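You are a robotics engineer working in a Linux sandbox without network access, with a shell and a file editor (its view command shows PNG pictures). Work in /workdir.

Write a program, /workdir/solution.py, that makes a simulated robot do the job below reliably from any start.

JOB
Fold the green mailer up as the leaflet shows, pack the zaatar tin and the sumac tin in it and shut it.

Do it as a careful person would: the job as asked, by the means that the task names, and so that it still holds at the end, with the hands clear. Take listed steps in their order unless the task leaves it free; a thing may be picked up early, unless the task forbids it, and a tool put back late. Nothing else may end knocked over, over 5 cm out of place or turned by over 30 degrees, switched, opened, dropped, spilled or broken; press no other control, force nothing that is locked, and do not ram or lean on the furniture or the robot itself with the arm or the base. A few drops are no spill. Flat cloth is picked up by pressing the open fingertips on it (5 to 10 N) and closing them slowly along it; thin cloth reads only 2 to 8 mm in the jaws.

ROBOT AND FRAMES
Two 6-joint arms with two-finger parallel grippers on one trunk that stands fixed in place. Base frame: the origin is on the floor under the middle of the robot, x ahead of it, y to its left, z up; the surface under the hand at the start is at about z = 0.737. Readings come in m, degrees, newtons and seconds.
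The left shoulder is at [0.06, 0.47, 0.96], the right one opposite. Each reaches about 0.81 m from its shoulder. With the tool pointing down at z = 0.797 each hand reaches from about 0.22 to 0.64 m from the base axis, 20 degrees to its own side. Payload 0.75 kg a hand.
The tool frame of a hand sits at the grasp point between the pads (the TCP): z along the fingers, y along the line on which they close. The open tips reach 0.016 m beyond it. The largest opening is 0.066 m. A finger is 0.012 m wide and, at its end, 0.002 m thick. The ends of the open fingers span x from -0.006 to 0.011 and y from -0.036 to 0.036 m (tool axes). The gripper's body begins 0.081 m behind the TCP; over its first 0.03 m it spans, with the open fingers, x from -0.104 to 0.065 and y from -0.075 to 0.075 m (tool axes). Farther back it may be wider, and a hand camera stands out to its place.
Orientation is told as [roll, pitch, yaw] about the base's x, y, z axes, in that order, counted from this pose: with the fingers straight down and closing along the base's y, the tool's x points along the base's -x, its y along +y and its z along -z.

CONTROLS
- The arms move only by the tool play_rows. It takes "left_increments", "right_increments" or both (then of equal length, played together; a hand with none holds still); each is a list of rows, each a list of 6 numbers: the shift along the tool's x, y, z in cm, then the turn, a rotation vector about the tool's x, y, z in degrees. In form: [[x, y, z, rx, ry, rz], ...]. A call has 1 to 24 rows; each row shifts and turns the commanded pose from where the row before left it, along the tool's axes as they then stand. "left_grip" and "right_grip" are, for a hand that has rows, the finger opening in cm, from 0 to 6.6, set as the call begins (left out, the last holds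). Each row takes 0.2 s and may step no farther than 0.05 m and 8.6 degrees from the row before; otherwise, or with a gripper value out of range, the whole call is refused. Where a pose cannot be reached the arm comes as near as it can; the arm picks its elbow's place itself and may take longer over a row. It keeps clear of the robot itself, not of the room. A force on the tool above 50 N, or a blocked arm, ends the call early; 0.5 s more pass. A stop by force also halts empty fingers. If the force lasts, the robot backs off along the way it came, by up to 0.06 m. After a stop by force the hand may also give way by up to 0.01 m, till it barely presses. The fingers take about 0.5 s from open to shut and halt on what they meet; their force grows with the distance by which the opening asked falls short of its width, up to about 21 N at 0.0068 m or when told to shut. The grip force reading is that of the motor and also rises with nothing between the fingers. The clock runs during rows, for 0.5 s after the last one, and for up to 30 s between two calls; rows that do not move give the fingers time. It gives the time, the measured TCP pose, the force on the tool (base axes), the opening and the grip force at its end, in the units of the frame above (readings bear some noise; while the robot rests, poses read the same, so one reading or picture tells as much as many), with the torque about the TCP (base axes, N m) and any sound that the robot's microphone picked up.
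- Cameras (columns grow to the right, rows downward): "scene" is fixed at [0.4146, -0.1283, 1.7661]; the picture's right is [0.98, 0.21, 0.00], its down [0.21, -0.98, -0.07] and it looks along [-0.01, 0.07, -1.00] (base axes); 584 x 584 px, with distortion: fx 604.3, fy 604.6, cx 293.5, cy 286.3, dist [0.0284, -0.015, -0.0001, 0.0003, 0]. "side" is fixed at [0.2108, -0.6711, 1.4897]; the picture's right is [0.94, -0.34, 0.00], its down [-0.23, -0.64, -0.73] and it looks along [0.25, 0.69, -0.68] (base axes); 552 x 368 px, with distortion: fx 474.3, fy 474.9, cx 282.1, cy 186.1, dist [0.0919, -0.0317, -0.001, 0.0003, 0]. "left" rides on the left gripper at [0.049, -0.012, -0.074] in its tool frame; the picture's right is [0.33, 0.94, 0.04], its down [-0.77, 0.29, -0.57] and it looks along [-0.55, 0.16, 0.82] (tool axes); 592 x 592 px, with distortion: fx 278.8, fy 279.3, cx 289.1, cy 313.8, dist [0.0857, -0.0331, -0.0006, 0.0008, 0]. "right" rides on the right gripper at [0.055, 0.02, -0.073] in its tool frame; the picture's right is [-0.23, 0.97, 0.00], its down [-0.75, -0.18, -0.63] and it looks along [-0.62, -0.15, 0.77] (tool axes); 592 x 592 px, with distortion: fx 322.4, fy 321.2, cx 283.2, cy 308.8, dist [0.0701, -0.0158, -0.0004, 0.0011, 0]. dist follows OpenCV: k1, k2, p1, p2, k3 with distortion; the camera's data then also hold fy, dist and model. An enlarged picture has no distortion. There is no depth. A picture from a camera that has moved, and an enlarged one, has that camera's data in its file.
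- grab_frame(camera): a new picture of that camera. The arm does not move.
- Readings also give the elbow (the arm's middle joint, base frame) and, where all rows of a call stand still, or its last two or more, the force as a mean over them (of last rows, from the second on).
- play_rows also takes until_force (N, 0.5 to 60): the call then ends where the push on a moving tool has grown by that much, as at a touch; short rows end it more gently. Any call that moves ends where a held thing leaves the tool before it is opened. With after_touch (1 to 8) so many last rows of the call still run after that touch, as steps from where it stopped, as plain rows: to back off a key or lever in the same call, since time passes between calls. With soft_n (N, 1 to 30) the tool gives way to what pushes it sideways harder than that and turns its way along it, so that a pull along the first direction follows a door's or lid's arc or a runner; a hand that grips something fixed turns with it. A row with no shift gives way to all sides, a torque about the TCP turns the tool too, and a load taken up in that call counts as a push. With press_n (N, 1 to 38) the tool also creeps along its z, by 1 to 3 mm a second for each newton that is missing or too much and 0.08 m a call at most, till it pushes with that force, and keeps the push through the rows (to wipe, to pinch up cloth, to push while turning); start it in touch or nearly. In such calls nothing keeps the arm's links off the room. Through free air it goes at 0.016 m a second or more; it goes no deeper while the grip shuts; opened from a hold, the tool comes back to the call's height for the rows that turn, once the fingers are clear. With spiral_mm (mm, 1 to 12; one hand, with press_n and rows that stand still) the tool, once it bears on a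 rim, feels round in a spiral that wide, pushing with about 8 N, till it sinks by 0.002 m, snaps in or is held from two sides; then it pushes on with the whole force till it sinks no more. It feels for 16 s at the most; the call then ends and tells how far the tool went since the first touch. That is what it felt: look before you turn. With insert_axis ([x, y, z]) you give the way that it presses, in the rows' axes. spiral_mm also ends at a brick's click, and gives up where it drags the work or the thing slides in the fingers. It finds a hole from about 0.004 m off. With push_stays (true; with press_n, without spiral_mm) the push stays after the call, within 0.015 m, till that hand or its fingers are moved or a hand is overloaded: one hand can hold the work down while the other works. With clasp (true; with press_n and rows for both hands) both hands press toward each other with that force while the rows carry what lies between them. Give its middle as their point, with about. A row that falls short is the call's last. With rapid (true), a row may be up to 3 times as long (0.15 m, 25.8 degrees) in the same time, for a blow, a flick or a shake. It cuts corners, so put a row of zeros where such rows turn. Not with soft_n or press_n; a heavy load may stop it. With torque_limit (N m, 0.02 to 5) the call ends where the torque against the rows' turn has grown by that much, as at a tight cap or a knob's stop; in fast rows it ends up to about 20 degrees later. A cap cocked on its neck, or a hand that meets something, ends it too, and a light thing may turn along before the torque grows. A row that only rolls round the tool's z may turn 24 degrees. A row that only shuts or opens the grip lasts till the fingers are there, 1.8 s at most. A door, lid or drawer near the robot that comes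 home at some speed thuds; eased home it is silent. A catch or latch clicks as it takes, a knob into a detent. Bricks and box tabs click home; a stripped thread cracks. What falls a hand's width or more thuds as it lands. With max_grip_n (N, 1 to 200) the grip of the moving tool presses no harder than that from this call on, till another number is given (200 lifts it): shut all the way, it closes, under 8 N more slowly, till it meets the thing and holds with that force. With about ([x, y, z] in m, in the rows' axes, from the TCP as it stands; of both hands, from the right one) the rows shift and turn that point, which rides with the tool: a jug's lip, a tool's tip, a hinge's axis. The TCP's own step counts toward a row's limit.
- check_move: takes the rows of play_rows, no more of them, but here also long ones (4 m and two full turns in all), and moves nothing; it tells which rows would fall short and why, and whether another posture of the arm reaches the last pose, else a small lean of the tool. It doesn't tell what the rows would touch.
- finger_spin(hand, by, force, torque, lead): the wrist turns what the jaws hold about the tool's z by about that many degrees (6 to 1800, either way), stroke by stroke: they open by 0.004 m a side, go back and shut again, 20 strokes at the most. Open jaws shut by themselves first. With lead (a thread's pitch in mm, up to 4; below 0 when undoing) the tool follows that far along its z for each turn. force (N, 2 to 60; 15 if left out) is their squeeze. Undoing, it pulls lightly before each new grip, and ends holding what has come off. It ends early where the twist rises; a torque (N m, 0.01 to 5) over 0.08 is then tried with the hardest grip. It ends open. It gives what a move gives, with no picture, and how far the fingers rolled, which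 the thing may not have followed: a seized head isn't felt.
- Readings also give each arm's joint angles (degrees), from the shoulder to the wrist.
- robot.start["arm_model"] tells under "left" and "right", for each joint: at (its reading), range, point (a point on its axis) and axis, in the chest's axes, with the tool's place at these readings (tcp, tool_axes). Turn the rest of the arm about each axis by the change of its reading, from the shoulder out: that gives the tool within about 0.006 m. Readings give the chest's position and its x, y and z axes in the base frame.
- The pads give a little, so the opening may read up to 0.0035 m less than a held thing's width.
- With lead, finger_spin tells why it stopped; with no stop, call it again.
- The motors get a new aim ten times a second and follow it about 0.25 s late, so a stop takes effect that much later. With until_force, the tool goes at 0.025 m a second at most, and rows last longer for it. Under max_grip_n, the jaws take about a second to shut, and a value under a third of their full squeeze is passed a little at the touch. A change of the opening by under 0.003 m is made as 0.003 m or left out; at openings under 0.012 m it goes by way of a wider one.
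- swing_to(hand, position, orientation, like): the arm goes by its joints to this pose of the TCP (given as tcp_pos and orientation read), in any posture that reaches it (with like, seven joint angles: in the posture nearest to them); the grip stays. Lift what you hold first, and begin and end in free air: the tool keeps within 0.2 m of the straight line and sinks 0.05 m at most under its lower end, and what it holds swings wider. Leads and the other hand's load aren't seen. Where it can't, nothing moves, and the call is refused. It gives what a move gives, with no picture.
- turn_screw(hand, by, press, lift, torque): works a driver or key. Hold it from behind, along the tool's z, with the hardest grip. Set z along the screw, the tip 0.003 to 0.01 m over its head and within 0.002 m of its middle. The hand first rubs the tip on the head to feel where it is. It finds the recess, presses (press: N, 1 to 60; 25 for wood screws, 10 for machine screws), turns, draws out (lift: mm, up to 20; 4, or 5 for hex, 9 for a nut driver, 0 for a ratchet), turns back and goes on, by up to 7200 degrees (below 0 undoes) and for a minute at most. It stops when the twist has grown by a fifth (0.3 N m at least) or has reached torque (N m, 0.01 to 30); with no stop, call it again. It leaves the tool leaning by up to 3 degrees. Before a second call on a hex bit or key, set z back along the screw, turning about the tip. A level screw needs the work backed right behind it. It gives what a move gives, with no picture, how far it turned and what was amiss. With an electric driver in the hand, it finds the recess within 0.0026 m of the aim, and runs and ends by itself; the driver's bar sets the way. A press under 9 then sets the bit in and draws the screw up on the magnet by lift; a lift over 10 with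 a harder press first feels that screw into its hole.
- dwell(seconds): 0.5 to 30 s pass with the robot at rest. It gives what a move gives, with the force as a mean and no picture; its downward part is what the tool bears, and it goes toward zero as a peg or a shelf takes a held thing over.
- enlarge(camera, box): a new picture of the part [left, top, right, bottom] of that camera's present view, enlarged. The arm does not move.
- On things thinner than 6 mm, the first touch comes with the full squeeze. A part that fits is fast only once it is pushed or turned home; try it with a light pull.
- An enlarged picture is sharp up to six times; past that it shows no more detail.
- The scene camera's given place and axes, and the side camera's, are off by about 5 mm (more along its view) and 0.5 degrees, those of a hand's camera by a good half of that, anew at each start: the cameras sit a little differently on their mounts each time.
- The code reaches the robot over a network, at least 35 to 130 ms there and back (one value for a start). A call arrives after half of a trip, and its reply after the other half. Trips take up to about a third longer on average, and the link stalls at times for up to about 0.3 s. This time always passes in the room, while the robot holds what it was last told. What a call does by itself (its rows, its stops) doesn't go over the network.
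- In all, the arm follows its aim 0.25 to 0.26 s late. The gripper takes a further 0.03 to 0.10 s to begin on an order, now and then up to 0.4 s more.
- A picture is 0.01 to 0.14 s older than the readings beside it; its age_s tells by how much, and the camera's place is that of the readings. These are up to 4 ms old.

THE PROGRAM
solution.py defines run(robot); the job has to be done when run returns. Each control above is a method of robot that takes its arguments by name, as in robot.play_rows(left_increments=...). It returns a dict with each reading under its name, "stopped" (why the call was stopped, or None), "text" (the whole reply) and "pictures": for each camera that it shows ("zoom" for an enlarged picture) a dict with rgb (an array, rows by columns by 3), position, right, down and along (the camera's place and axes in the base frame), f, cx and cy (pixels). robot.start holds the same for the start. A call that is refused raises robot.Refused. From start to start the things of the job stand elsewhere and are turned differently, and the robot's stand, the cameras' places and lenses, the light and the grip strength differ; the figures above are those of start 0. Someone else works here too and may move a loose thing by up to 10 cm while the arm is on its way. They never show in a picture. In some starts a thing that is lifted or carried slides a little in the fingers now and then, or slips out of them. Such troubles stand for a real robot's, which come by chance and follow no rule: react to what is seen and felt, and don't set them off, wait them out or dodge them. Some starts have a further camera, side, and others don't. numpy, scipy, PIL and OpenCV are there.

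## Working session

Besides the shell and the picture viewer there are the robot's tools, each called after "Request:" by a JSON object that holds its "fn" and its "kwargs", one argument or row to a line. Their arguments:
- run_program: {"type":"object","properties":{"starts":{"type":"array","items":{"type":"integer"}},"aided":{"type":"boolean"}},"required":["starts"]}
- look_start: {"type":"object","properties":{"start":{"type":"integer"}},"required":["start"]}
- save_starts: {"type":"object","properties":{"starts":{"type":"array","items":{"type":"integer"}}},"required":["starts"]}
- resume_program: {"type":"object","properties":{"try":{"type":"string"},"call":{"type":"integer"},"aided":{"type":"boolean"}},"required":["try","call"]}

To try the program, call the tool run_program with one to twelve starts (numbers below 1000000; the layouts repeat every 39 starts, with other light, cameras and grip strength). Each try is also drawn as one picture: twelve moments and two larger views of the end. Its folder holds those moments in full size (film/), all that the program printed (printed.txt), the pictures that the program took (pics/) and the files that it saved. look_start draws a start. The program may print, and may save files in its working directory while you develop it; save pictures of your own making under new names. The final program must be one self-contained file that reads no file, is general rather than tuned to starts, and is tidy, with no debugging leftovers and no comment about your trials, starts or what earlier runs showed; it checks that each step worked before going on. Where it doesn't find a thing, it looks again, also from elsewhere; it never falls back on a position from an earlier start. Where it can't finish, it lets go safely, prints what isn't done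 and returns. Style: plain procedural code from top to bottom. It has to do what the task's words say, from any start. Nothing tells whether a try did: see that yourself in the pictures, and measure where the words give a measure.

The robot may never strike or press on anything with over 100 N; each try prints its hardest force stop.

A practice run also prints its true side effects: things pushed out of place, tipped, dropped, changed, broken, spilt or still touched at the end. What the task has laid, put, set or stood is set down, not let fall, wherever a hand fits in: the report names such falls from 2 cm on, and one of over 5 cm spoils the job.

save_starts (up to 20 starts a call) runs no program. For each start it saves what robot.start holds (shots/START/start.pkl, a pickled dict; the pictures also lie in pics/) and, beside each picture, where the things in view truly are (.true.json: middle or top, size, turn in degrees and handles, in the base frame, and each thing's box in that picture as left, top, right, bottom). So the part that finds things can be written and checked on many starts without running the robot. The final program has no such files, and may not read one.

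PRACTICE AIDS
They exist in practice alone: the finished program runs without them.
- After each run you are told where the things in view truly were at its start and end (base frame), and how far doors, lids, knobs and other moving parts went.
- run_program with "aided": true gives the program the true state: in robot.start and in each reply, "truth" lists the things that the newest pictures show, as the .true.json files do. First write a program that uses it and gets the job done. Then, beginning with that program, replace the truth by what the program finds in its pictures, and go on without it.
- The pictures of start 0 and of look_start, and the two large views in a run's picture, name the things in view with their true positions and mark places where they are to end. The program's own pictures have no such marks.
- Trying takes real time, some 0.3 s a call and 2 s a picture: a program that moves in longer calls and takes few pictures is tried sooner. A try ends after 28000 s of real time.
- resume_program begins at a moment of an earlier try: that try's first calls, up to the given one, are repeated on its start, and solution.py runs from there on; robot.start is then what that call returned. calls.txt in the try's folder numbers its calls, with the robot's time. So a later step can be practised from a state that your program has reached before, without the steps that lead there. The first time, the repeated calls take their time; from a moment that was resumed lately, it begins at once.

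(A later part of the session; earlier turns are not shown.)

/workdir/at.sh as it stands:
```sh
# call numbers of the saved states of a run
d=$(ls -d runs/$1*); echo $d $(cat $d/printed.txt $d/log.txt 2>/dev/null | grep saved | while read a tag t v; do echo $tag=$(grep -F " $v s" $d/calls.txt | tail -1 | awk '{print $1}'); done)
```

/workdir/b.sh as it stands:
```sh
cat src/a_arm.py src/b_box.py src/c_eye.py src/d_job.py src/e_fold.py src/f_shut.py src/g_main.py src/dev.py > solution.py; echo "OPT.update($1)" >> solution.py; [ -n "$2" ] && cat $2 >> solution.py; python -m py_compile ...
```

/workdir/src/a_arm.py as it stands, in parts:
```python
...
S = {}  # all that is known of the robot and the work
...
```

```bash
cd /workdir && cat src/e_fold.py; sh at.sh 072; cat ed.py
```

```text
# ---------------------------------------------------------------- folding

def as_left(side, angles=None):
    """The creases' angles, with those of this side standing for the left ones."""
    angles = S["angles"] if angles is None else angles
    return {name if isinstance(name, str) else (name[0], name[1] * side): angle for name, angle in angles.items()}


VIEWS = [tool((-25, 140, 150), 5, -60, -60), tool((-50, 175, 135), 30, 130, -35)]


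def look(side, expected=None, views=VIEWS[:1]):
    """This hand looks where the mailer lies and how its creases stand. Gives them as as_left does.

    expected holds the creases that were just worked on, with the angles at which they should have come to rest.
    """
    expected = as_left(side, expected or {})
    S["angles"].update(expected)
    pictures = []
    for view in views:
        work(side, view, 40, 66, rest=2)
        pictures.append(hand_picture(side))
    keep(pictures,list(expected));before=S['box'],dict(S['angles'])  # DEV
    misfit = fit_mailer(pictures, list(expected))
    looked(before,expected,misfit)  # DEV
    return as_left(side)


def against(hinge, angle, inward, onward, turn=0):
    """A force on a panel's edge: toward its hinge and on along its arc."""
    return hinge[:3, :3] @ (rot("y", -angle) @ (-inward, -inward * np.tan(np.radians(turn)), onward))


def about(hinge, angle):
    return hinge @ pose(axes=rot("y", -angle)) @ np.linalg.inv(hinge)


def prise_up(side, name, edge, bow, slant, gap, flip, turn, rises, push, onward):
    """Lifts a panel that lies flat: a pad pushes on its edge and takes it up by friction.

    edge is the place on the edge, from the panel's crease; bow holds the angles that the creases are bent to.
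    """
    angles = as_left(side)
    hinge, (reach, along) = crease(name, angles), edge

    def at(part, out):
        point = apply(panel(name, {**angles, **{n: a * part for n, a in bow.items()}}), (reach + out, along, height))
        return pad(pose(point, hinge[:3, :3]), 0, (0, 0, 0), np.interp(part, (0, 1), rises), slant, gap, flip, turn)

    def follow(parts, inward, onward):
        work(side, [at(part, 0) for part in parts], 10, rest=0,
             force=[against(hinge, part * sum(bow.values()), inward, onward * min(1, 3 * part), turn) for part in parts])

    height = 6 * abs(sin(slant)) - CARD / 2
    work(side, [shifted(at(0, 9), z=80), shifted(at(0, 9), z=9)], 35, gap)
    height += np.clip(touch_down({side: mirrored(at(0, 9), side)}, 4)[side][2, 3] - at(0, 9)[2, 3], -3, 3)
    for inward, down in ((5, 2), (7, 1), (9, 1), (11, 0)):
        work(side, at(0, 0), 3, force=against(hinge, 0, inward, -down, turn))
        short = (mirrored(here(side), side) - at(0, 0))[:3, 3] @ hinge[:3, 0]
        if short < 3.5:
            break
    show(('in', inward, round(short), round(height)))  # DEV
    reach += np.clip(short, -4, 3)
    follow(np.linspace(0, 1, 15)[1:], push, onward)
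    show('top', [side])  # DEV
    follow(np.linspace(1, 0.45, 5)[1:], 2, 0)
    work(side, [at(0.45, 12), shifted(at(0.45, 12), z=70)], 15, rest=0)


def push_over(side, name, edge, slant, gap, flip, turn, rises, goal, depth, newtons):
    """Sets a pad behind the raised edge of a panel and folds it to goal. Gives the way back."""
    hinge, (reach, along), start = crease(name, as_left(side)), edge, as_left(side)[name]
    depth = min(depth, reach * sin(start) - 3)

    def at(angle):
        share = np.clip((angle - rises[1] + 15) / 30, 0, 1)
        behind = pad(hinge, angle, (reach - depth * share, along, -CARD / 2), np.clip(angle, *rises), slant, gap, flip, turn)
        return back_off(behind, -depth * (1 - share))

    clear = pose(hinge[:3, 0] * 9)
    work(side, [shifted(clear @ at(start), z=80), shifted(clear @ back_off(at(start), depth), z=10)], 35, gap, rest=0)
    work(side, [clear @ back_off(at(start), depth), clear @ at(start)], 8)
    work(side, at(start), 4, force=-hinge[:3, 0] * min(newtons, 4), rest=0)
    folding = np.linspace(start, goal, 16)
    work(side, [at(a) for a in folding], 15,
         force=[against(hinge, a, np.interp(np.clip(a, *rises) - a, (15, 55), (0, 5)), newtons, turn) for a in folding])
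    show('over', [side])  # DEV
    rest = 0.55 * goal - 10
    return [at(a) for a in np.linspace(goal, rest, 8)] + [clear @ back_off(at(rest), 60)]


def pinching(name, angle, place, slant, flip, angles):
    """The pose in which a hand holds a panel by its faces."""
    return pad(crease(name, angles), angle, (*place, 0), angle, slant, 0, flip)


def pinch(side, T):
    work(side, T, 8)
    work(side, T, grip=0, rest=4)
    check(0.8 < opening(side) < 7, "the fingers missed the card")


def lift_by_ear(side, slant, flip):
    ear = ("front ear", 1)
    push_over(side, ear, (55, 22), slant, 28, flip, 0, (62, 62), 60, 18, 2)
    held = pinching(ear, 62, (20, 28), slant, flip, as_left(side))
    pinch(side, held)
    hinge = crease("front", {})
    rising = range(3, 46, 3)
    work(side, [about(hinge, a) @ held for a in rising], force=[against(hinge, a, 0, 3) for a in rising])
    work(side, [about(hinge, a) @ held for a in (42, 36, 30, 26)])
    work(side, about(hinge, 26) @ held, grip=28, rest=2)
    work(side, back_off(about(hinge, 26) @ held, 70), 12, rest=0)


def sweep_ear(side, wall, goal, posture):
    """The shut fingers take an ear of a standing wall round to goal and let it spring back."""
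    name, angles = (wall + " ear", 1), as_left(side)
    start, rest = angles.get(name, 0) - 20, 0.55 * goal - 20

    def at(angle):
        gives = np.interp(angle, (start + 15, start + 35, 85, 150), (0, 12, 10, 0)) * (angles[wall] < 80)
        along = 22 if wall == "front" else -14
        return tool(apply(crease(name, {wall: angles[wall] + gives}), rot("y", -angle) @ (43, along, -5)), *posture)

    def clear(angle):
        return shifted(at(angle), y=20 * (angle > 0))

    work(side, [back_off(clear(start), 100), back_off(clear(start), 35)], 35, 0, rest=0)
    work(side, [clear(start)] + [at(a) for a in np.linspace(start, goal, 16)], 12)
    show('swept', [side])  # DEV
    start = max(start, rest - 15)
    work(side, [at(a) for a in np.linspace(goal, rest, 8)] + [clear(rest), back_off(clear(rest), 100)], 20, rest=0)


def hold_front(side, height=25, slant=21):
    """This hand takes the front wall by its faces, stands it upright and presses the mailer down. The other lets go."""
    angles = np.linspace(S["angles"]["front"], 90, 7)
    path = [pinching("front", angle, (height, -51), -slant, 1, {}) for angle in angles]
    work(side, [shifted(path[0], y=40, z=110), shifted(path[0], -42 * cos(angles[0]), 0, 42 * sin(angles[0]))], 35, 24, rest=0)
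    pinch(side, path[0])
    work(side, path, force=np.linspace((0, 0, -4), (0, 0, -20), 7))
    S["angles"]["front"] = 90
    if opening(-side) < 7:
        let_go(-side)


def let_go(side):
    move({side: here(side)}, rest=0)
    move({side: aimed(side)}, grip={side: 24}, rest=2)
    move({side: [shifted(aimed(side), z=40), shifted(aimed(side), y=50 * side, z=110)]}, 15, rest=0)


def on_inner_wall(angles, reach, rise, gap):
    """The hand with its outer pad on the outside of the left inner wall; a gap below 0 means its inner pad."""
    point = apply(panel(("inner", 1), dict(zip(SIDE_WALL, angles))), (reach, 14, -CARD / 2))
    return pad(pose(point, rot("z", 90)), 0, (0, 0, 0), rise, np.interp(angles[0], (0, 60), (5, 13)), gap, -1)


def raise_side(side):
    """Pushes a lifted side wall upright and bends its inner half inward."""
    start = np.array([as_left(side)[name] for name in SIDE_WALL])
    depth = min(14, on_inner_wall(start, 53, 90, 0)[2, 3] - 4)

    def at(angles):
        share = np.clip((sum(angles) - 60) / 30, 0, 1)
        return back_off(on_inner_wall(angles, 53 - depth * share, 73, 40), -depth * (1 - share))

    before = shifted(at(start), y=8)
    work(side, [shifted(before, z=60), shifted(back_off(before, depth), z=10)], 35, 40, rest=0)
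    work(side, [back_off(before, depth), before], 8)
    work(side, at(start), 4, force=(0, -4, 0))
    upright, bent, rest = np.maximum((85, 15, 20), start), (91, 44, 44), (45, 22, 22)
    work(side, [at(a) for a in np.r_[np.linspace(start, upright, 12), np.linspace(upright, bent, 8)]], 8,
         force=np.r_[np.linspace((0, -4, 2), (0, -2, 0), 12), np.linspace((0, -2, 0), (0, -1, -4), 8)])
    zshow('bent', side)  # DEV
    work(side, [at(a) for a in np.linspace(bent, rest, 8)] + [shifted(at(rest), y=10, z=50)], 20, rest=0)


def roll_in(side):
    """One finger takes the inner wall down while the other backs the outer wall; then they squeeze the tabs home."""
    start = np.array([as_left(side)[name] for name in SIDE_WALL])
    over = [on_inner_wall(a, 33, 90, -60) for a in np.linspace(start, np.maximum(start, (90, 52, 52)), 9)]
    work(side, [shifted(over[0], y=20, z=60), shifted(over[0], y=18, z=25)], 35, 56, rest=0)
    work(side, [shifted(over[0], y=15)] + over, 10, force=np.linspace((0, 0, 0), (0, -1, -3), 10), rest=0)
    zshow('level', side)  # DEV

    def astride(gap, height):
        return pose((-14, 96.5 - gap / 2, height), over[-1][:3, :3])

    work(side, shifted(astride(40, 44), y=8), 4, force=(0, 0, -4), rest=0)
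    for gap, height in ((40, 42), (40, 26), (32, 14), (24, 10), (16, 11)):
        work(side, astride(gap, height), 4, gap, force=(0, 0, -5), rest=0)
        zshow((gap, round(opening(side))), side)  # DEV
        check(here(side)[2, 3] < height + 10, "the inner wall does not go down")
    work(side, astride(13, 14), 3, 7, force=(0, 0, -3), rest=3)
    zshow(('shut', opening(side)), side)  # DEV
    for z,down in ((10,15),(7,28),(6,38)):
        work(side, astride(13, z), 3, force=(0, 0, -down))
        zshow((down, opening(side),round(here(side)[2,3])), side)  # DEV
    work(side, astride(13, 8), force=(0, 0, -3), rest=0)
    work(side, astride(13, 8), grip=24, rest=2)
    work(side, astride(13, 75), 15, rest=0)
    zshow('up', side)  # DEV
    work(side, astride(18, 72), 10, 0, rest=2)
    work(side, [astride(18, 59)] * 2, 5, force=[(0, 0, -4), (0, 0, -22)], rest=2)
    zshow('pressed', side)  # DEV
    lift_off([side], 60)


def hold_ears(side):
    """Lays a finger across each ear of this side and presses them down, which holds both walls upright."""
    angles, name = as_left(side), ("back ear", 1)

    def at(wall, ear):
        return tool(apply(panel(name, {"back": wall, name: ear}), (39, -46.3, 0)), 66, 90, -90) @ pose((-11.5, -19, 19))

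    now, upright = (angles["back"], angles[name]), (90, 100)
    start = at(*now)
    work(side, [shifted(start, -10, 70, 60), shifted(start, -4, 40, 16), shifted(start, 0, 0, 10)], 30, 26, rest=0)
    work(side, start, 3, force=(0, 0, -5), rest=0)
    show('on', [side])  # DEV
    work(side, [at(*both) for both in np.linspace(now, upright, 10)], force=(-2, -2, -10))
    show('drawn', [side])  # DEV
    work(side, at(*upright), force=(0, -5, -22))
    show('pressed', [side])  # DEV


def iron_top(side):
    """The shut fingers, held nearly level, lay the side wall's top over the ears and press its crease in."""
    def at(y, z):
        return tool((-10, y, z), 70, 90, -90) @ pose((-6, 0, 0))

    work(side, [at(175, 140), at(170, 64)], 35, 0, rest=0)
    work(side, [at(120, 68), at(95, 72), at(76, 68)], 10, force=(0, -3, 0), rest=0)
    zshow('laid', side)  # DEV
    for y,z,f in ((73,61,12),(70,59,24),(68,57,34),(68,56,42)):
        work(side, at(y, z), 3, force=(0, -6, -f))
        zshow(f, side)  # DEV
    work(side, [at(72, 70), at(110, 100), at(150, 130)], 20, rest=0)


runs/072_start8 s15=909 s15=909
import re
def sub(f,a,b):
    s=open(f).read();assert s.count(a)==1,(s.count(a),a);open(f,'w').write(s.replace(a,b))
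def setfn(f,name,code):
    s=open(f).read();m=re.search(r'^def '+name+r'\(.*?\n\n\n',s,re.S|re.M);code=code.strip('\n');code=code+'\n\n\n' if code else ''
    open(f,'w').write(s[:m.start()]+code+s[m.end():] if m else s+code)
A,B,C,D='src/a_arm.py','src/b_box.py','src/c_eye.py','src/d_job.py'
E='src/e_fold.py'
F='src/f_shut.py'
G='src/g_main.py'
```

```bash
cd /workdir && cat > tmp/p.py <<'EOF'
_load=load
def load(robot,run,tag):
    _load(robot,run,tag)
    if not isinstance(S['board home'],tuple): S["board home"]=(S["board home"],np.array([105,55]))
    S['packed']=[]
EOF
sh b.sh "run='072',first=15,talk=1,stop=1" tmp/p.py
```

```text
(no output)
```

Request:
{"fn": "resume_program", "kwargs": {
  "try": "072_start8",
  "call": 909,
  "aided": true
}}

```text
start 8: the program ran to its end; ended at 1044 s after 46 calls; force stops 0; side effects: none; picture: runs/073_start8/film.png
truly, at the start (base frame, m): green mailer middle [0.246, -0.161, 0.747], turned -105.0 degrees; zaatar tin middle [0.456, 0.115, 0.771], turned 176.0 degrees; green mailer inside top [0.25, -0.162, 0.749], turned -105.0 degrees; sumac tin middle [0.376, 0.161, 0.771], turned 93.0 degrees; green mailer right lid wing middle [0.386, -0.305, 0.747], turned to 0.0 degrees (shut 90.0, open 0.0); narrow beech board middle [0.403, 0.137, 0.751], turned -122.0 degrees; green mailer lid middle [0.411, -0.206, 0.747], turned to -0.0 degrees (shut 90.0, open 0.0); green mailer tuck flap middle [0.49, -0.227, 0.747], turned to -0.0 degrees (shut 90.0, open 0.0); green mailer right back ear middle [0.298, -0.296, 0.747], turned to 0.0 degrees (shut 90.0, open 0.0); green mailer back wall middle [0.33, -0.184, 0.747], turned to -0.0 degrees (shut 90.0, open 0.0); green mailer left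 inner wall middle [0.293, 0.014, 0.747], turned to 0.0 degrees (shut 90.0, open 0.0); green mailer left wall top middle [0.285, -0.015, 0.747], turned to 0.0 degrees (shut 90.0, open 0.0); green mailer left lid wing middle [0.439, -0.108, 0.747], turned to 0.0 degrees (shut 90.0, open 0.0); green mailer left outer wall middle [0.277, -0.045, 0.747], turned to -0.0 degrees (shut 90.0, open 0.0); green mailer right outer wall middle [0.214, -0.278, 0.747], turned to -0.0 degrees (shut 90.0, open 0.0); green mailer right wall top middle [0.206, -0.308, 0.747], turned to 0.0 degrees (shut 90.0, open 0.0)
truly, at the end (base frame, m): green mailer middle [0.358, -0.108, 0.747], turned -89.0 degrees; zaatar tin middle [0.367, -0.146, 0.764], turned 151.0 degrees; green mailer inside top [0.362, -0.108, 0.749], turned -89.0 degrees; green mailer right wall top middle [0.359, -0.198, 0.803], turned to 87.9 degrees (shut 90.0, open 0.0); green mailer right outer wall middle [0.359, -0.202, 0.775], turned to 89.5 degrees (shut 90.0, open 0.0); green mailer right lid wing middle [0.359, -0.19, 0.78], turned to 88.8 degrees (shut 90.0, open 0.0); green mailer right inner wall middle [0.359, -0.194, 0.776], turned to 91.3 degrees (shut 90.0, open 0.0); green mailer lid middle [0.358, -0.108, 0.8], turned to 91.5 degrees (shut 90.0, open 0.0); green mailer front wall middle [0.298, -0.109, 0.775], turned to 89.3 degrees (shut 90.0, open 0.0); green mailer tuck flap middle [0.301, -0.109, 0.774], turned to 88.0 degrees (shut 90.0, open 0.0); green mailer back wall middle [0.416, -0.107, 0.775], turned to 90.8 degrees (shut 90.0, open 0.0); narrow beech board middle [0.392, 0.114, 0.751], turned -120.0 degrees; wooden mill handle middle [0.627, 0.216, 0.791], turned -86.0 degrees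; green mailer left wall top middle [0.356, -0.018, 0.803], turned to 88.3 degrees (shut 90.0, open 0.0); green mailer left lid wing middle [0.357, -0.026, 0.78], turned to 88.8 degrees (shut 90.0, open 0.0); green mailer left inner wall middle [0.357, -0.022, 0.776], turned to 90.9 degrees (shut 90.0, open 0.0)
truly, parts that move: green mailer right lid wing turns from 90 (shut) to 0 (open) degrees: 0 at the start, 0 to 88.8 on the way, 88.8 at the end; green mailer lid turns from 90 (shut) to 0 (open) degrees: -0 at the start, -0 to 91.5 on the way, 91.5 at the end; green mailer tuck flap turns from 90 (shut) to 0 (open) degrees: -0 at the start, -0 to 126.4 on the way, 88 at the end; green mailer right back ear turns from 90 (shut) to 0 (open) degrees: 0 at the start, 0 to 0 on the way, 0 at the end; green mailer back wall turns from 90 (shut) to 0 (open) degrees: -0 at the start, -0 to 91.4 on the way, 90.8 at the end; green mailer left inner wall turns from 90 (shut) to 0 (open) degrees: 0 at the start, 0 to 90.9 on the way, 90.9 at the end; green mailer left wall top turns from 90 (shut) to 0 (open) degrees: 0 at the start, 0 to 88.3 on the way, 88.3 at the end; green mailer left lid wing turns from 90 (shut) to 0 (open) degrees: 0 at the start, 0 to 88.8 on the way, 88.8 at the end
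slid Re[-4,1,0]F[-4,0,12] box[-3,-103,1,1,0]
board [386.6 333.1] -18 [200. 108.] 1.0
slid Le[-20,-18,1]F[-7,6,14] box[-3,1,1,1,0]
board [392.9 118.6] -32 [200. 108.] 1.0
```

View /workdir/runs/073_start8/film.png

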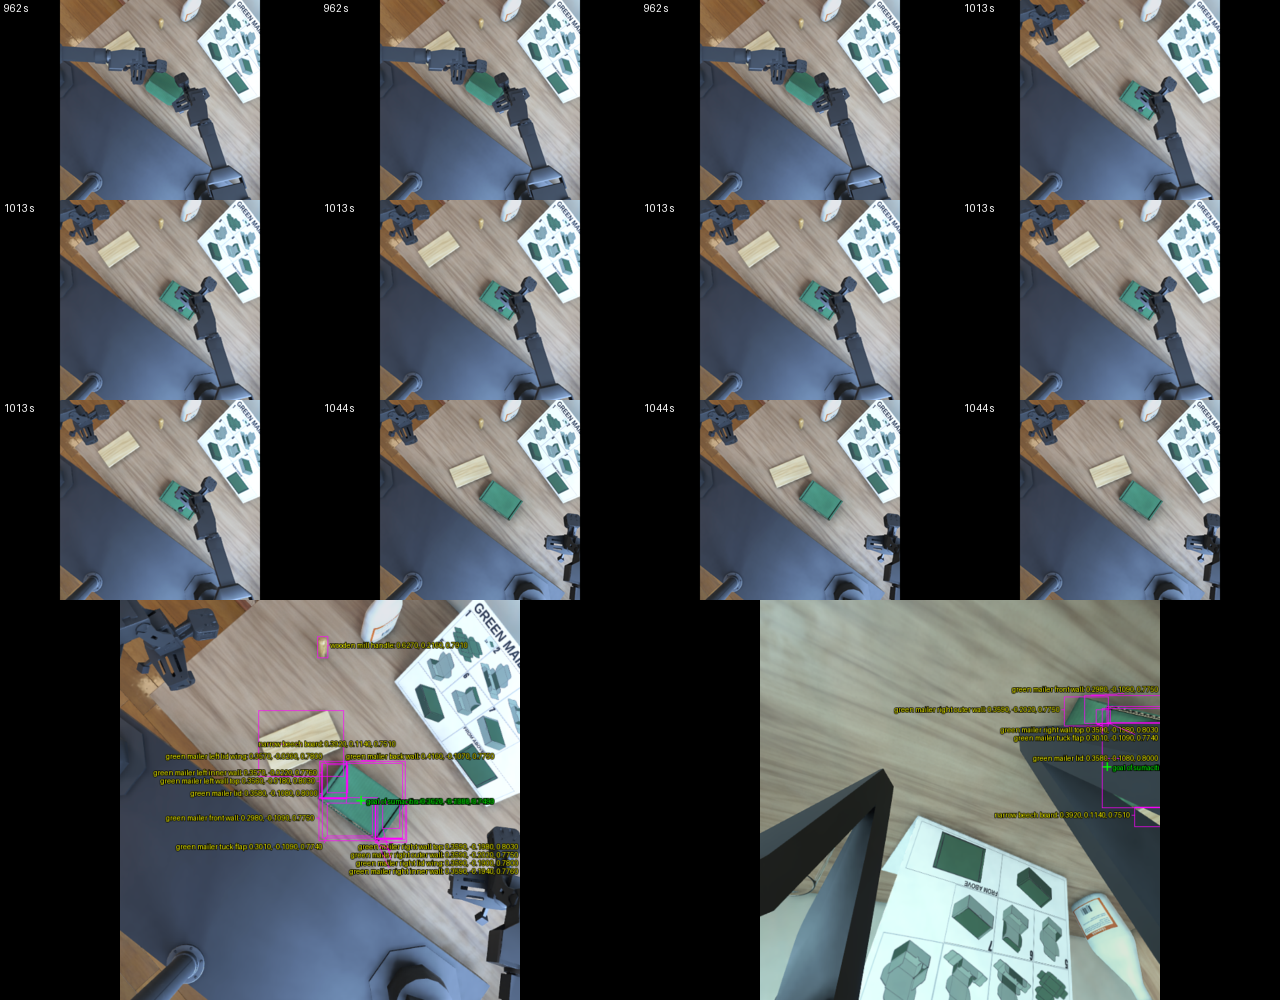

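```bash
cd /workdir && sh b.sh "stop=1"
```

```text
(no output)
```

Request:
{"fn": "run_program", "kwargs": {
  "starts": [24,33,2,17],
  "aided": true
}}

```text
start 24: the program ran to its end; ended at 22 s after 29 calls; force stops 0; side effects: none; picture: runs/074_start24/film.png
truly, at the start (base frame, m): green mailer middle [0.341, -0.036, 0.748], turned -39.0 degrees; zaatar tin middle [0.26, 0.318, 0.771], turned -7.0 degrees; green mailer inside top [0.343, -0.033, 0.75], turned -39.0 degrees; sumac tin middle [0.225, 0.217, 0.771], turned 160.0 degrees; spray bottle middle [0.479, 0.541, 0.881], turned 80.0 degrees; green mailer front wall middle [0.287, -0.104, 0.748], turned to 0.0 degrees (shut 90.0, open 0.0); green mailer left front ear middle [0.197, -0.03, 0.748], turned to -0.0 degrees (shut 90.0, open 0.0); green mailer left outer wall middle [0.246, 0.039, 0.748], turned to -0.0 degrees (shut 90.0, open 0.0); narrow beech board middle [0.243, 0.253, 0.752], turned -25.0 degrees; green mailer left wall top middle [0.222, 0.059, 0.748], turned to 0.0 degrees (shut 90.0, open 0.0); green mailer left lid wing middle [0.369, 0.162, 0.748], turned to 0.0 degrees (shut 90.0, open 0.0); green mailer back wall middle [0.395, 0.031, 0.748], turned to -0.0 degrees (shut 90.0, open 0.0); green mailer right front ear middle [0.378, -0.175, 0.748], turned to -0.0 degrees (shut 90.0, open 0.0); green mailer tuck flap middle [0.499, 0.161, 0.748], turned to -0.0 degrees (shut 90.0, open 0.0); green mailer left inner wall middle [0.199, 0.078, 0.748], turned to 0.0 degrees (shut 90.0, open 0.0); green mailer right outer wall middle [0.435, -0.112, 0.748], turned to -0.0 degrees (shut 90.0, open 0.0)
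truly, at the end (base frame, m): green mailer middle [0.341, -0.036, 0.748], turned -39.0 degrees; zaatar tin middle [0.26, 0.318, 0.771], turned -7.0 degrees; green mailer inside top [0.343, -0.033, 0.75], turned -39.0 degrees; sumac tin middle [0.225, 0.217, 0.771], turned 160.0 degrees; narrow beech board middle [0.243, 0.253, 0.752], turned -25.0 degrees; green mailer left back ear middle [0.304, 0.103, 0.748], turned to 0.0 degrees (shut 90.0, open 0.0); green mailer left inner wall middle [0.199, 0.078, 0.748], turned to 0.0 degrees (shut 90.0, open 0.0); green mailer left wall top middle [0.222, 0.059, 0.748], turned to 0.0 degrees (shut 90.0, open 0.0); green mailer left lid wing middle [0.369, 0.162, 0.748], turned to 0.0 degrees (shut 90.0, open 0.0); green mailer left outer wall middle [0.246, 0.039, 0.748], turned to -0.0 degrees (shut 90.0, open 0.0); green mailer back wall middle [0.395, 0.031, 0.748], turned to -0.0 degrees (shut 90.0, open 0.0); green mailer left front ear middle [0.197, -0.03, 0.748], turned to -0.0 degrees (shut 90.0, open 0.0); green mailer lid middle [0.448, 0.097, 0.748], turned to -0.0 degrees (shut 90.0, open 0.0); green mailer tuck flap middle [0.499, 0.161, 0.748], turned to -0.0 degrees (shut 90.0, open 0.0); green mailer right front ear middle [0.378, -0.175, 0.748], turned to -0.0 degrees (shut 90.0, open 0.0); green mailer front wall middle [0.287, -0.104, 0.748], turned to 0.0 degrees (shut 90.0, open 0.0)
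truly, parts that move: green mailer front wall turns from 90 (shut) to 0 (open) degrees: 0 at the start, 0 to 0 on the way, 0 at the end; green mailer left front ear turns from 90 (shut) to 0 (open) degrees: -0 at the start, -0 to -0 on the way, -0 at the end; green mailer left outer wall turns from 90 (shut) to 0 (open) degrees: -0 at the start, -0 to -0 on the way, -0 at the end; green mailer left wall top turns from 90 (shut) to 0 (open) degrees: 0 at the start, 0 to 0 on the way, 0 at the end; green mailer left lid wing turns from 90 (shut) to 0 (open) degrees: 0 at the start, 0 to 0 on the way, 0 at the end; green mailer back wall turns from 90 (shut) to 0 (open) degrees: -0 at the start, -0 to -0 on the way, -0 at the end; green mailer right front ear turns from 90 (shut) to 0 (open) degrees: -0 at the start, -0 to -0 on the way, -0 at the end; green mailer tuck flap turns from 90 (shut) to 0 (open) degrees: -0 at the start, -0 to -0 on the way, -0 at the end
FAIL t 17.0 left hand would fall short: row 5 (row 5: the arm would meet the robot's body; short by 0.005 m and 1.0 degree make_room:893 clear_board:847 press_and_slide:804 touch_down:272
Stopped: the box must be [left, top, right, bottom]. Not done: making room for the blank, truing the arms

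start 33: the program ran to its end; ended at 580 s after 488 calls; force stops 0; side effects: tin board was pushed out of place; parcel front is still touched; parcel right inner is still touched; picture: runs/074_start33/film.png
truly, at the start (base frame, m): green mailer middle [0.305, -0.34, 0.747], turned -100.0 degrees; zaatar tin middle [0.368, 0.038, 0.771], turned 174.0 degrees; green mailer inside top [0.309, -0.341, 0.748], turned -100.0 degrees; sumac tin middle [0.367, -0.05, 0.771], turned -137.0 degrees; narrow beech board middle [0.377, -0.019, 0.751], turned 164.0 degrees; green mailer left inner wall middle [0.337, -0.161, 0.747], turned to 0.0 degrees (shut 90.0, open 0.0); green mailer left wall top middle [0.332, -0.191, 0.747], turned to 0.0 degrees (shut 90.0, open 0.0); green mailer left front ear middle [0.241, -0.211, 0.747], turned to -0.0 degrees (shut 90.0, open 0.0); green mailer left outer wall middle [0.326, -0.221, 0.747], turned to -0.0 degrees (shut 90.0, open 0.0); green mailer right outer wall middle [0.284, -0.459, 0.747], turned to -0.0 degrees (shut 90.0, open 0.0); green mailer right wall top middle [0.278, -0.49, 0.747], turned to 0.0 degrees (shut 90.0, open 0.0); green mailer right back ear middle [0.368, -0.469, 0.747], turned to 0.0 degrees (shut 90.0, open 0.0); green mailer right inner wall middle [0.273, -0.519, 0.747], turned to 0.0 degrees (shut 90.0, open 0.0); green mailer right front ear middle [0.201, -0.439, 0.747], turned to -0.0 degrees (shut 90.0, open 0.0); green mailer left back ear middle [0.409, -0.241, 0.747], turned to 0.0 degrees (shut 90.0, open 0.0); green mailer back wall middle [0.39, -0.355, 0.747], turned to -0.0 degrees (shut 90.0, open 0.0)
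truly, at the end (base frame, m): green mailer middle [0.392, -0.088, 0.747], turned -88.0 degrees; zaatar tin middle [0.353, 0.32, 0.771], turned 179.0 degrees; green mailer inside top [0.396, -0.088, 0.748], turned -88.0 degrees; sumac tin middle [0.359, 0.233, 0.771], turned -132.0 degrees; green mailer right inner wall middle [0.399, -0.26, 0.77], turned to 42.5 degrees (shut 90.0, open 0.0); green mailer left front ear middle [0.355, 0.0, 0.774], turned to 90.6 degrees (shut 90.0, open 0.0); green mailer front wall middle [0.332, -0.091, 0.774], turned to 89.0 degrees (shut 90.0, open 0.0); green mailer right wall top middle [0.398, -0.24, 0.748], turned to 10.5 degrees (shut 90.0, open 0.0); green mailer right outer wall middle [0.397, -0.209, 0.747], turned to 0.3 degrees (shut 90.0, open 0.0); green mailer left outer wall middle [0.387, 0.032, 0.747], turned to 0.0 degrees (shut 90.0, open 0.0); green mailer right front ear middle [0.362, -0.179, 0.774], turned to 90.7 degrees (shut 90.0, open 0.0); green mailer left back ear middle [0.441, 0.005, 0.783], turned to 86.0 degrees (shut 90.0, open 0.0); green mailer left wall top middle [0.385, 0.063, 0.747], turned to -0.2 degrees (shut 90.0, open 0.0); green mailer right back ear middle [0.448, -0.177, 0.783], turned to 88.6 degrees (shut 90.0, open 0.0); green mailer left inner wall middle [0.384, 0.094, 0.747], turned to 0.2 degrees (shut 90.0, open 0.0); green mailer back wall middle [0.467, -0.085, 0.77], turned to 55.4 degrees (shut 90.0, open 0.0)
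truly, parts that move: green mailer left inner wall turns from 90 (shut) to 0 (open) degrees: 0 at the start, 0 to 0.6 on the way, 0.2 at the end; green mailer left wall top turns from 90 (shut) to 0 (open) degrees: 0 at the start, -0.2 to 0.2 on the way, -0.2 at the end; green mailer left front ear turns from 90 (shut) to 0 (open) degrees: -0 at the start, -0 to 172 on the way, 90.6 at the end; green mailer left outer wall turns from 90 (shut) to 0 (open) degrees: -0 at the start, -1.1 to -0 on the way, 0 at the end; green mailer right outer wall turns from 90 (shut) to 0 (open) degrees: -0 at the start, -0 to 0.7 on the way, 0.3 at the end; green mailer right wall top turns from 90 (shut) to 0 (open) degrees: 0 at the start, -0.2 to 16.6 on the way, 10.5 at the end; green mailer right back ear turns from 90 (shut) to 0 (open) degrees: 0 at the start, -1.4 to 169.4 on the way, 88.6 at the end; green mailer right inner wall turns from 90 (shut) to 0 (open) degrees: 0 at the start, 0 to 42.6 on the way, 42.5 at the end
FAIL t 580.1 stopped in row 13 (right hand): the arm was blocked; the commanded pose is now the measured one lift_side_wall:1391 raise_side:1098

start 2: the program ran to its end; ended at 144 s after 138 calls; force stops 0; side effects: tin board was pushed out of place; the hand isn't clear of parcel; picture: runs/074_start2/film.png
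truly, at the start (base frame, m): green mailer middle [0.238, -0.083, 0.74], turned -77.0 degrees; zaatar tin middle [0.281, 0.164, 0.762], turned 154.0 degrees; green mailer inside top [0.242, -0.082, 0.741], turned -77.0 degrees; sumac tin middle [0.377, 0.149, 0.762], turned 38.0 degrees; narrow beech board middle [0.324, 0.178, 0.744], turned -97.0 degrees; green mailer left back ear middle [0.295, 0.05, 0.74], turned to 0.0 degrees (shut 90.0, open 0.0); green mailer left lid wing middle [0.384, 0.056, 0.74], turned to 0.0 degrees (shut 90.0, open 0.0); green mailer left inner wall middle [0.197, 0.095, 0.74], turned to 0.0 degrees (shut 90.0, open 0.0); green mailer right back ear middle [0.347, -0.176, 0.74], turned to 0.0 degrees (shut 90.0, open 0.0); green mailer left wall top middle [0.204, 0.065, 0.74], turned to 0.0 degrees (shut 90.0, open 0.0); green mailer back wall middle [0.323, -0.063, 0.74], turned to -0.0 degrees (shut 90.0, open 0.0); green mailer left outer wall middle [0.211, 0.035, 0.74], turned to -0.0 degrees (shut 90.0, open 0.0); green mailer right outer wall middle [0.265, -0.2, 0.74], turned to -0.0 degrees (shut 90.0, open 0.0); green mailer right lid wing middle [0.43, -0.143, 0.74], turned to 0.0 degrees (shut 90.0, open 0.0); green mailer right wall top middle [0.272, -0.231, 0.74], turned to 0.0 degrees (shut 90.0, open 0.0); green mailer lid middle [0.405, -0.044, 0.74], turned to -0.0 degrees (shut 90.0, open 0.0)
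truly, at the end (base frame, m): green mailer middle [0.28, -0.034, 0.74], turned -88.0 degrees; zaatar tin middle [0.286, 0.259, 0.762], turned 162.0 degrees; green mailer inside top [0.284, -0.034, 0.742], turned -88.0 degrees; sumac tin middle [0.383, 0.257, 0.762], turned 46.0 degrees; green mailer left outer wall middle [0.275, 0.087, 0.74], turned to 0.0 degrees (shut 90.0, open 0.0); green mailer left front ear middle [0.19, 0.078, 0.74], turned to 0.0 degrees (shut 90.0, open 0.0); green mailer front wall middle [0.194, -0.038, 0.74], turned to 0.0 degrees (shut 90.0, open 0.0); green mailer left wall top middle [0.274, 0.118, 0.74], turned to 0.0 degrees (shut 90.0, open 0.0); green mailer left back ear middle [0.36, 0.085, 0.74], turned to 0.0 degrees (shut 90.0, open 0.0); green mailer left inner wall middle [0.272, 0.148, 0.74], turned to 0.0 degrees (shut 90.0, open 0.0); green mailer back wall middle [0.366, -0.031, 0.74], turned to -0.0 degrees (shut 90.0, open 0.0); green mailer right outer wall middle [0.285, -0.155, 0.74], turned to -0.0 degrees (shut 90.0, open 0.0); green mailer right front ear middle [0.199, -0.153, 0.74], turned to 0.0 degrees (shut 90.0, open 0.0); green mailer left lid wing middle [0.448, 0.075, 0.74], turned to 0.1 degrees (shut 90.0, open 0.0); green mailer lid middle [0.451, -0.027, 0.74], turned to 0.0 degrees (shut 90.0, open 0.0); green mailer right back ear middle [0.37, -0.146, 0.74], turned to 0.0 degrees (shut 90.0, open 0.0)
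truly, parts that move: green mailer left back ear turns from 90 (shut) to 0 (open) degrees: 0 at the start, 0 to 0 on the way, 0 at the end; green mailer left lid wing turns from 90 (shut) to 0 (open) degrees: 0 at the start, 0 to 0.1 on the way, 0.1 at the end; green mailer left inner wall turns from 90 (shut) to 0 (open) degrees: 0 at the start, 0 to 0 on the way, 0 at the end; green mailer right back ear turns from 90 (shut) to 0 (open) degrees: 0 at the start, 0 to 0 on the way, 0 at the end; green mailer left wall top turns from 90 (shut) to 0 (open) degrees: 0 at the start, 0 to 0 on the way, 0 at the end; green mailer back wall turns from 90 (shut) to 0 (open) degrees: -0 at the start, -0 to -0 on the way, -0 at the end; green mailer left outer wall turns from 90 (shut) to 0 (open) degrees: -0 at the start, -0 to -0 on the way, 0 at the end; green mailer right outer wall turns from 90 (shut) to 0 (open) degrees: -0 at the start, -0 to -0 on the way, -0 at the end
FAIL t 143.9 left hand would fall short: row 2, 3, 4, 5, 6, 7, 8, 9, 10 (row 2: the arm would meet the robot's body; short  lift_back_wall:1326 hold_down:315 touch_down:272

start 17: the program ran to its end; ended at 129 s after 130 calls; force stops 0; side effects: the hand isn't clear of parcel; picture: runs/074_start17/film.png
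truly, at the start (base frame, m): green mailer middle [0.304, 0.02, 0.733], turned -49.0 degrees; zaatar tin middle [0.228, 0.294, 0.755], turned -81.0 degrees; green mailer inside top [0.307, 0.023, 0.734], turned -49.0 degrees; sumac tin middle [0.294, 0.312, 0.755], turned 126.0 degrees; green mailer front wall middle [0.239, -0.036, 0.733], turned to 0.0 degrees (shut 90.0, open 0.0); green mailer back wall middle [0.37, 0.077, 0.733], turned to -0.0 degrees (shut 90.0, open 0.0); green mailer right outer wall middle [0.384, -0.071, 0.733], turned to -0.0 degrees (shut 90.0, open 0.0); lunch carrier frame middle [0.454, 0.588, 0.826], turned -172.0 degrees; green mailer right front ear middle [0.316, -0.123, 0.733], turned to -0.0 degrees (shut 90.0, open 0.0); green mailer left outer wall middle [0.225, 0.112, 0.733], turned to -0.0 degrees (shut 90.0, open 0.0); green mailer left front ear middle [0.164, 0.052, 0.733], turned to -0.0 degrees (shut 90.0, open 0.0); green mailer right wall top middle [0.404, -0.094, 0.733], turned to 0.0 degrees (shut 90.0, open 0.0); green mailer right back ear middle [0.445, -0.011, 0.733], turned to 0.0 degrees (shut 90.0, open 0.0); narrow beech board middle [0.27, 0.296, 0.736], turned -80.0 degrees; green mailer left wall top middle [0.205, 0.135, 0.733], turned to 0.0 degrees (shut 90.0, open 0.0); green mailer left back ear middle [0.293, 0.164, 0.733], turned to 0.0 degrees (shut 90.0, open 0.0)
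truly, at the end (base frame, m): green mailer middle [0.287, -0.025, 0.733], turned -88.0 degrees; zaatar tin middle [0.228, 0.294, 0.755], turned -81.0 degrees; green mailer inside top [0.291, -0.025, 0.735], turned -88.0 degrees; green mailer left outer wall middle [0.284, 0.096, 0.733], turned to -0.0 degrees (shut 90.0, open 0.0); green mailer left front ear middle [0.199, 0.089, 0.733], turned to 0.0 degrees (shut 90.0, open 0.0); green mailer front wall middle [0.201, -0.027, 0.733], turned to 0.0 degrees (shut 90.0, open 0.0); green mailer left wall top middle [0.283, 0.127, 0.733], turned to -0.0 degrees (shut 90.0, open 0.0); green mailer left inner wall middle [0.282, 0.157, 0.733], turned to 0.0 degrees (shut 90.0, open 0.0); green mailer left back ear middle [0.369, 0.093, 0.733], turned to 0.0 degrees (shut 90.0, open 0.0); green mailer back wall middle [0.374, -0.022, 0.733], turned to -0.0 degrees (shut 90.0, open 0.0); green mailer right outer wall middle [0.291, -0.146, 0.733], turned to 0.0 degrees (shut 90.0, open 0.0); green mailer right front ear middle [0.206, -0.143, 0.733], turned to 0.0 degrees (shut 90.0, open 0.0); green mailer left lid wing middle [0.457, 0.082, 0.733], turned to 0.0 degrees (shut 90.0, open 0.0); green mailer lid middle [0.459, -0.02, 0.733], turned to 0.0 degrees (shut 90.0, open 0.0); green mailer right back ear middle [0.376, -0.138, 0.733], turned to 0.0 degrees (shut 90.0, open 0.0); green mailer right wall top middle [0.292, -0.177, 0.733], turned to -0.0 degrees (shut 90.0, open 0.0)
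truly, parts that move: green mailer front wall turns from 90 (shut) to 0 (open) degrees: 0 at the start, 0 to 0 on the way, 0 at the end; green mailer back wall turns from 90 (shut) to 0 (open) degrees: -0 at the start, -0 to -0 on the way, -0 at the end; green mailer right outer wall turns from 90 (shut) to 0 (open) degrees: -0 at the start, -0 to -0 on the way, 0 at the end; green mailer right front ear turns from 90 (shut) to 0 (open) degrees: -0 at the start, -0 to -0 on the way, 0 at the end; green mailer left outer wall turns from 90 (shut) to 0 (open) degrees: -0 at the start, -0 to -0 on the way, -0 at the end; green mailer left front ear turns from 90 (shut) to 0 (open) degrees: -0 at the start, -0 to -0 on the way, 0 at the end; green mailer right wall top turns from 90 (shut) to 0 (open) degrees: 0 at the start, -0.1 to 0 on the way, -0 at the end; green mailer right back ear turns from 90 (shut) to 0 (open) degrees: 0 at the start, 0 to 0 on the way, 0 at the end
FAIL t 128.2 left hand would fall short: row 6, 7, 8, 9, 10 (row 6: the arm would meet the robot's body; short by 0.005 m a lift_back_wall:1326 hold_down:315 touch_down:272
```

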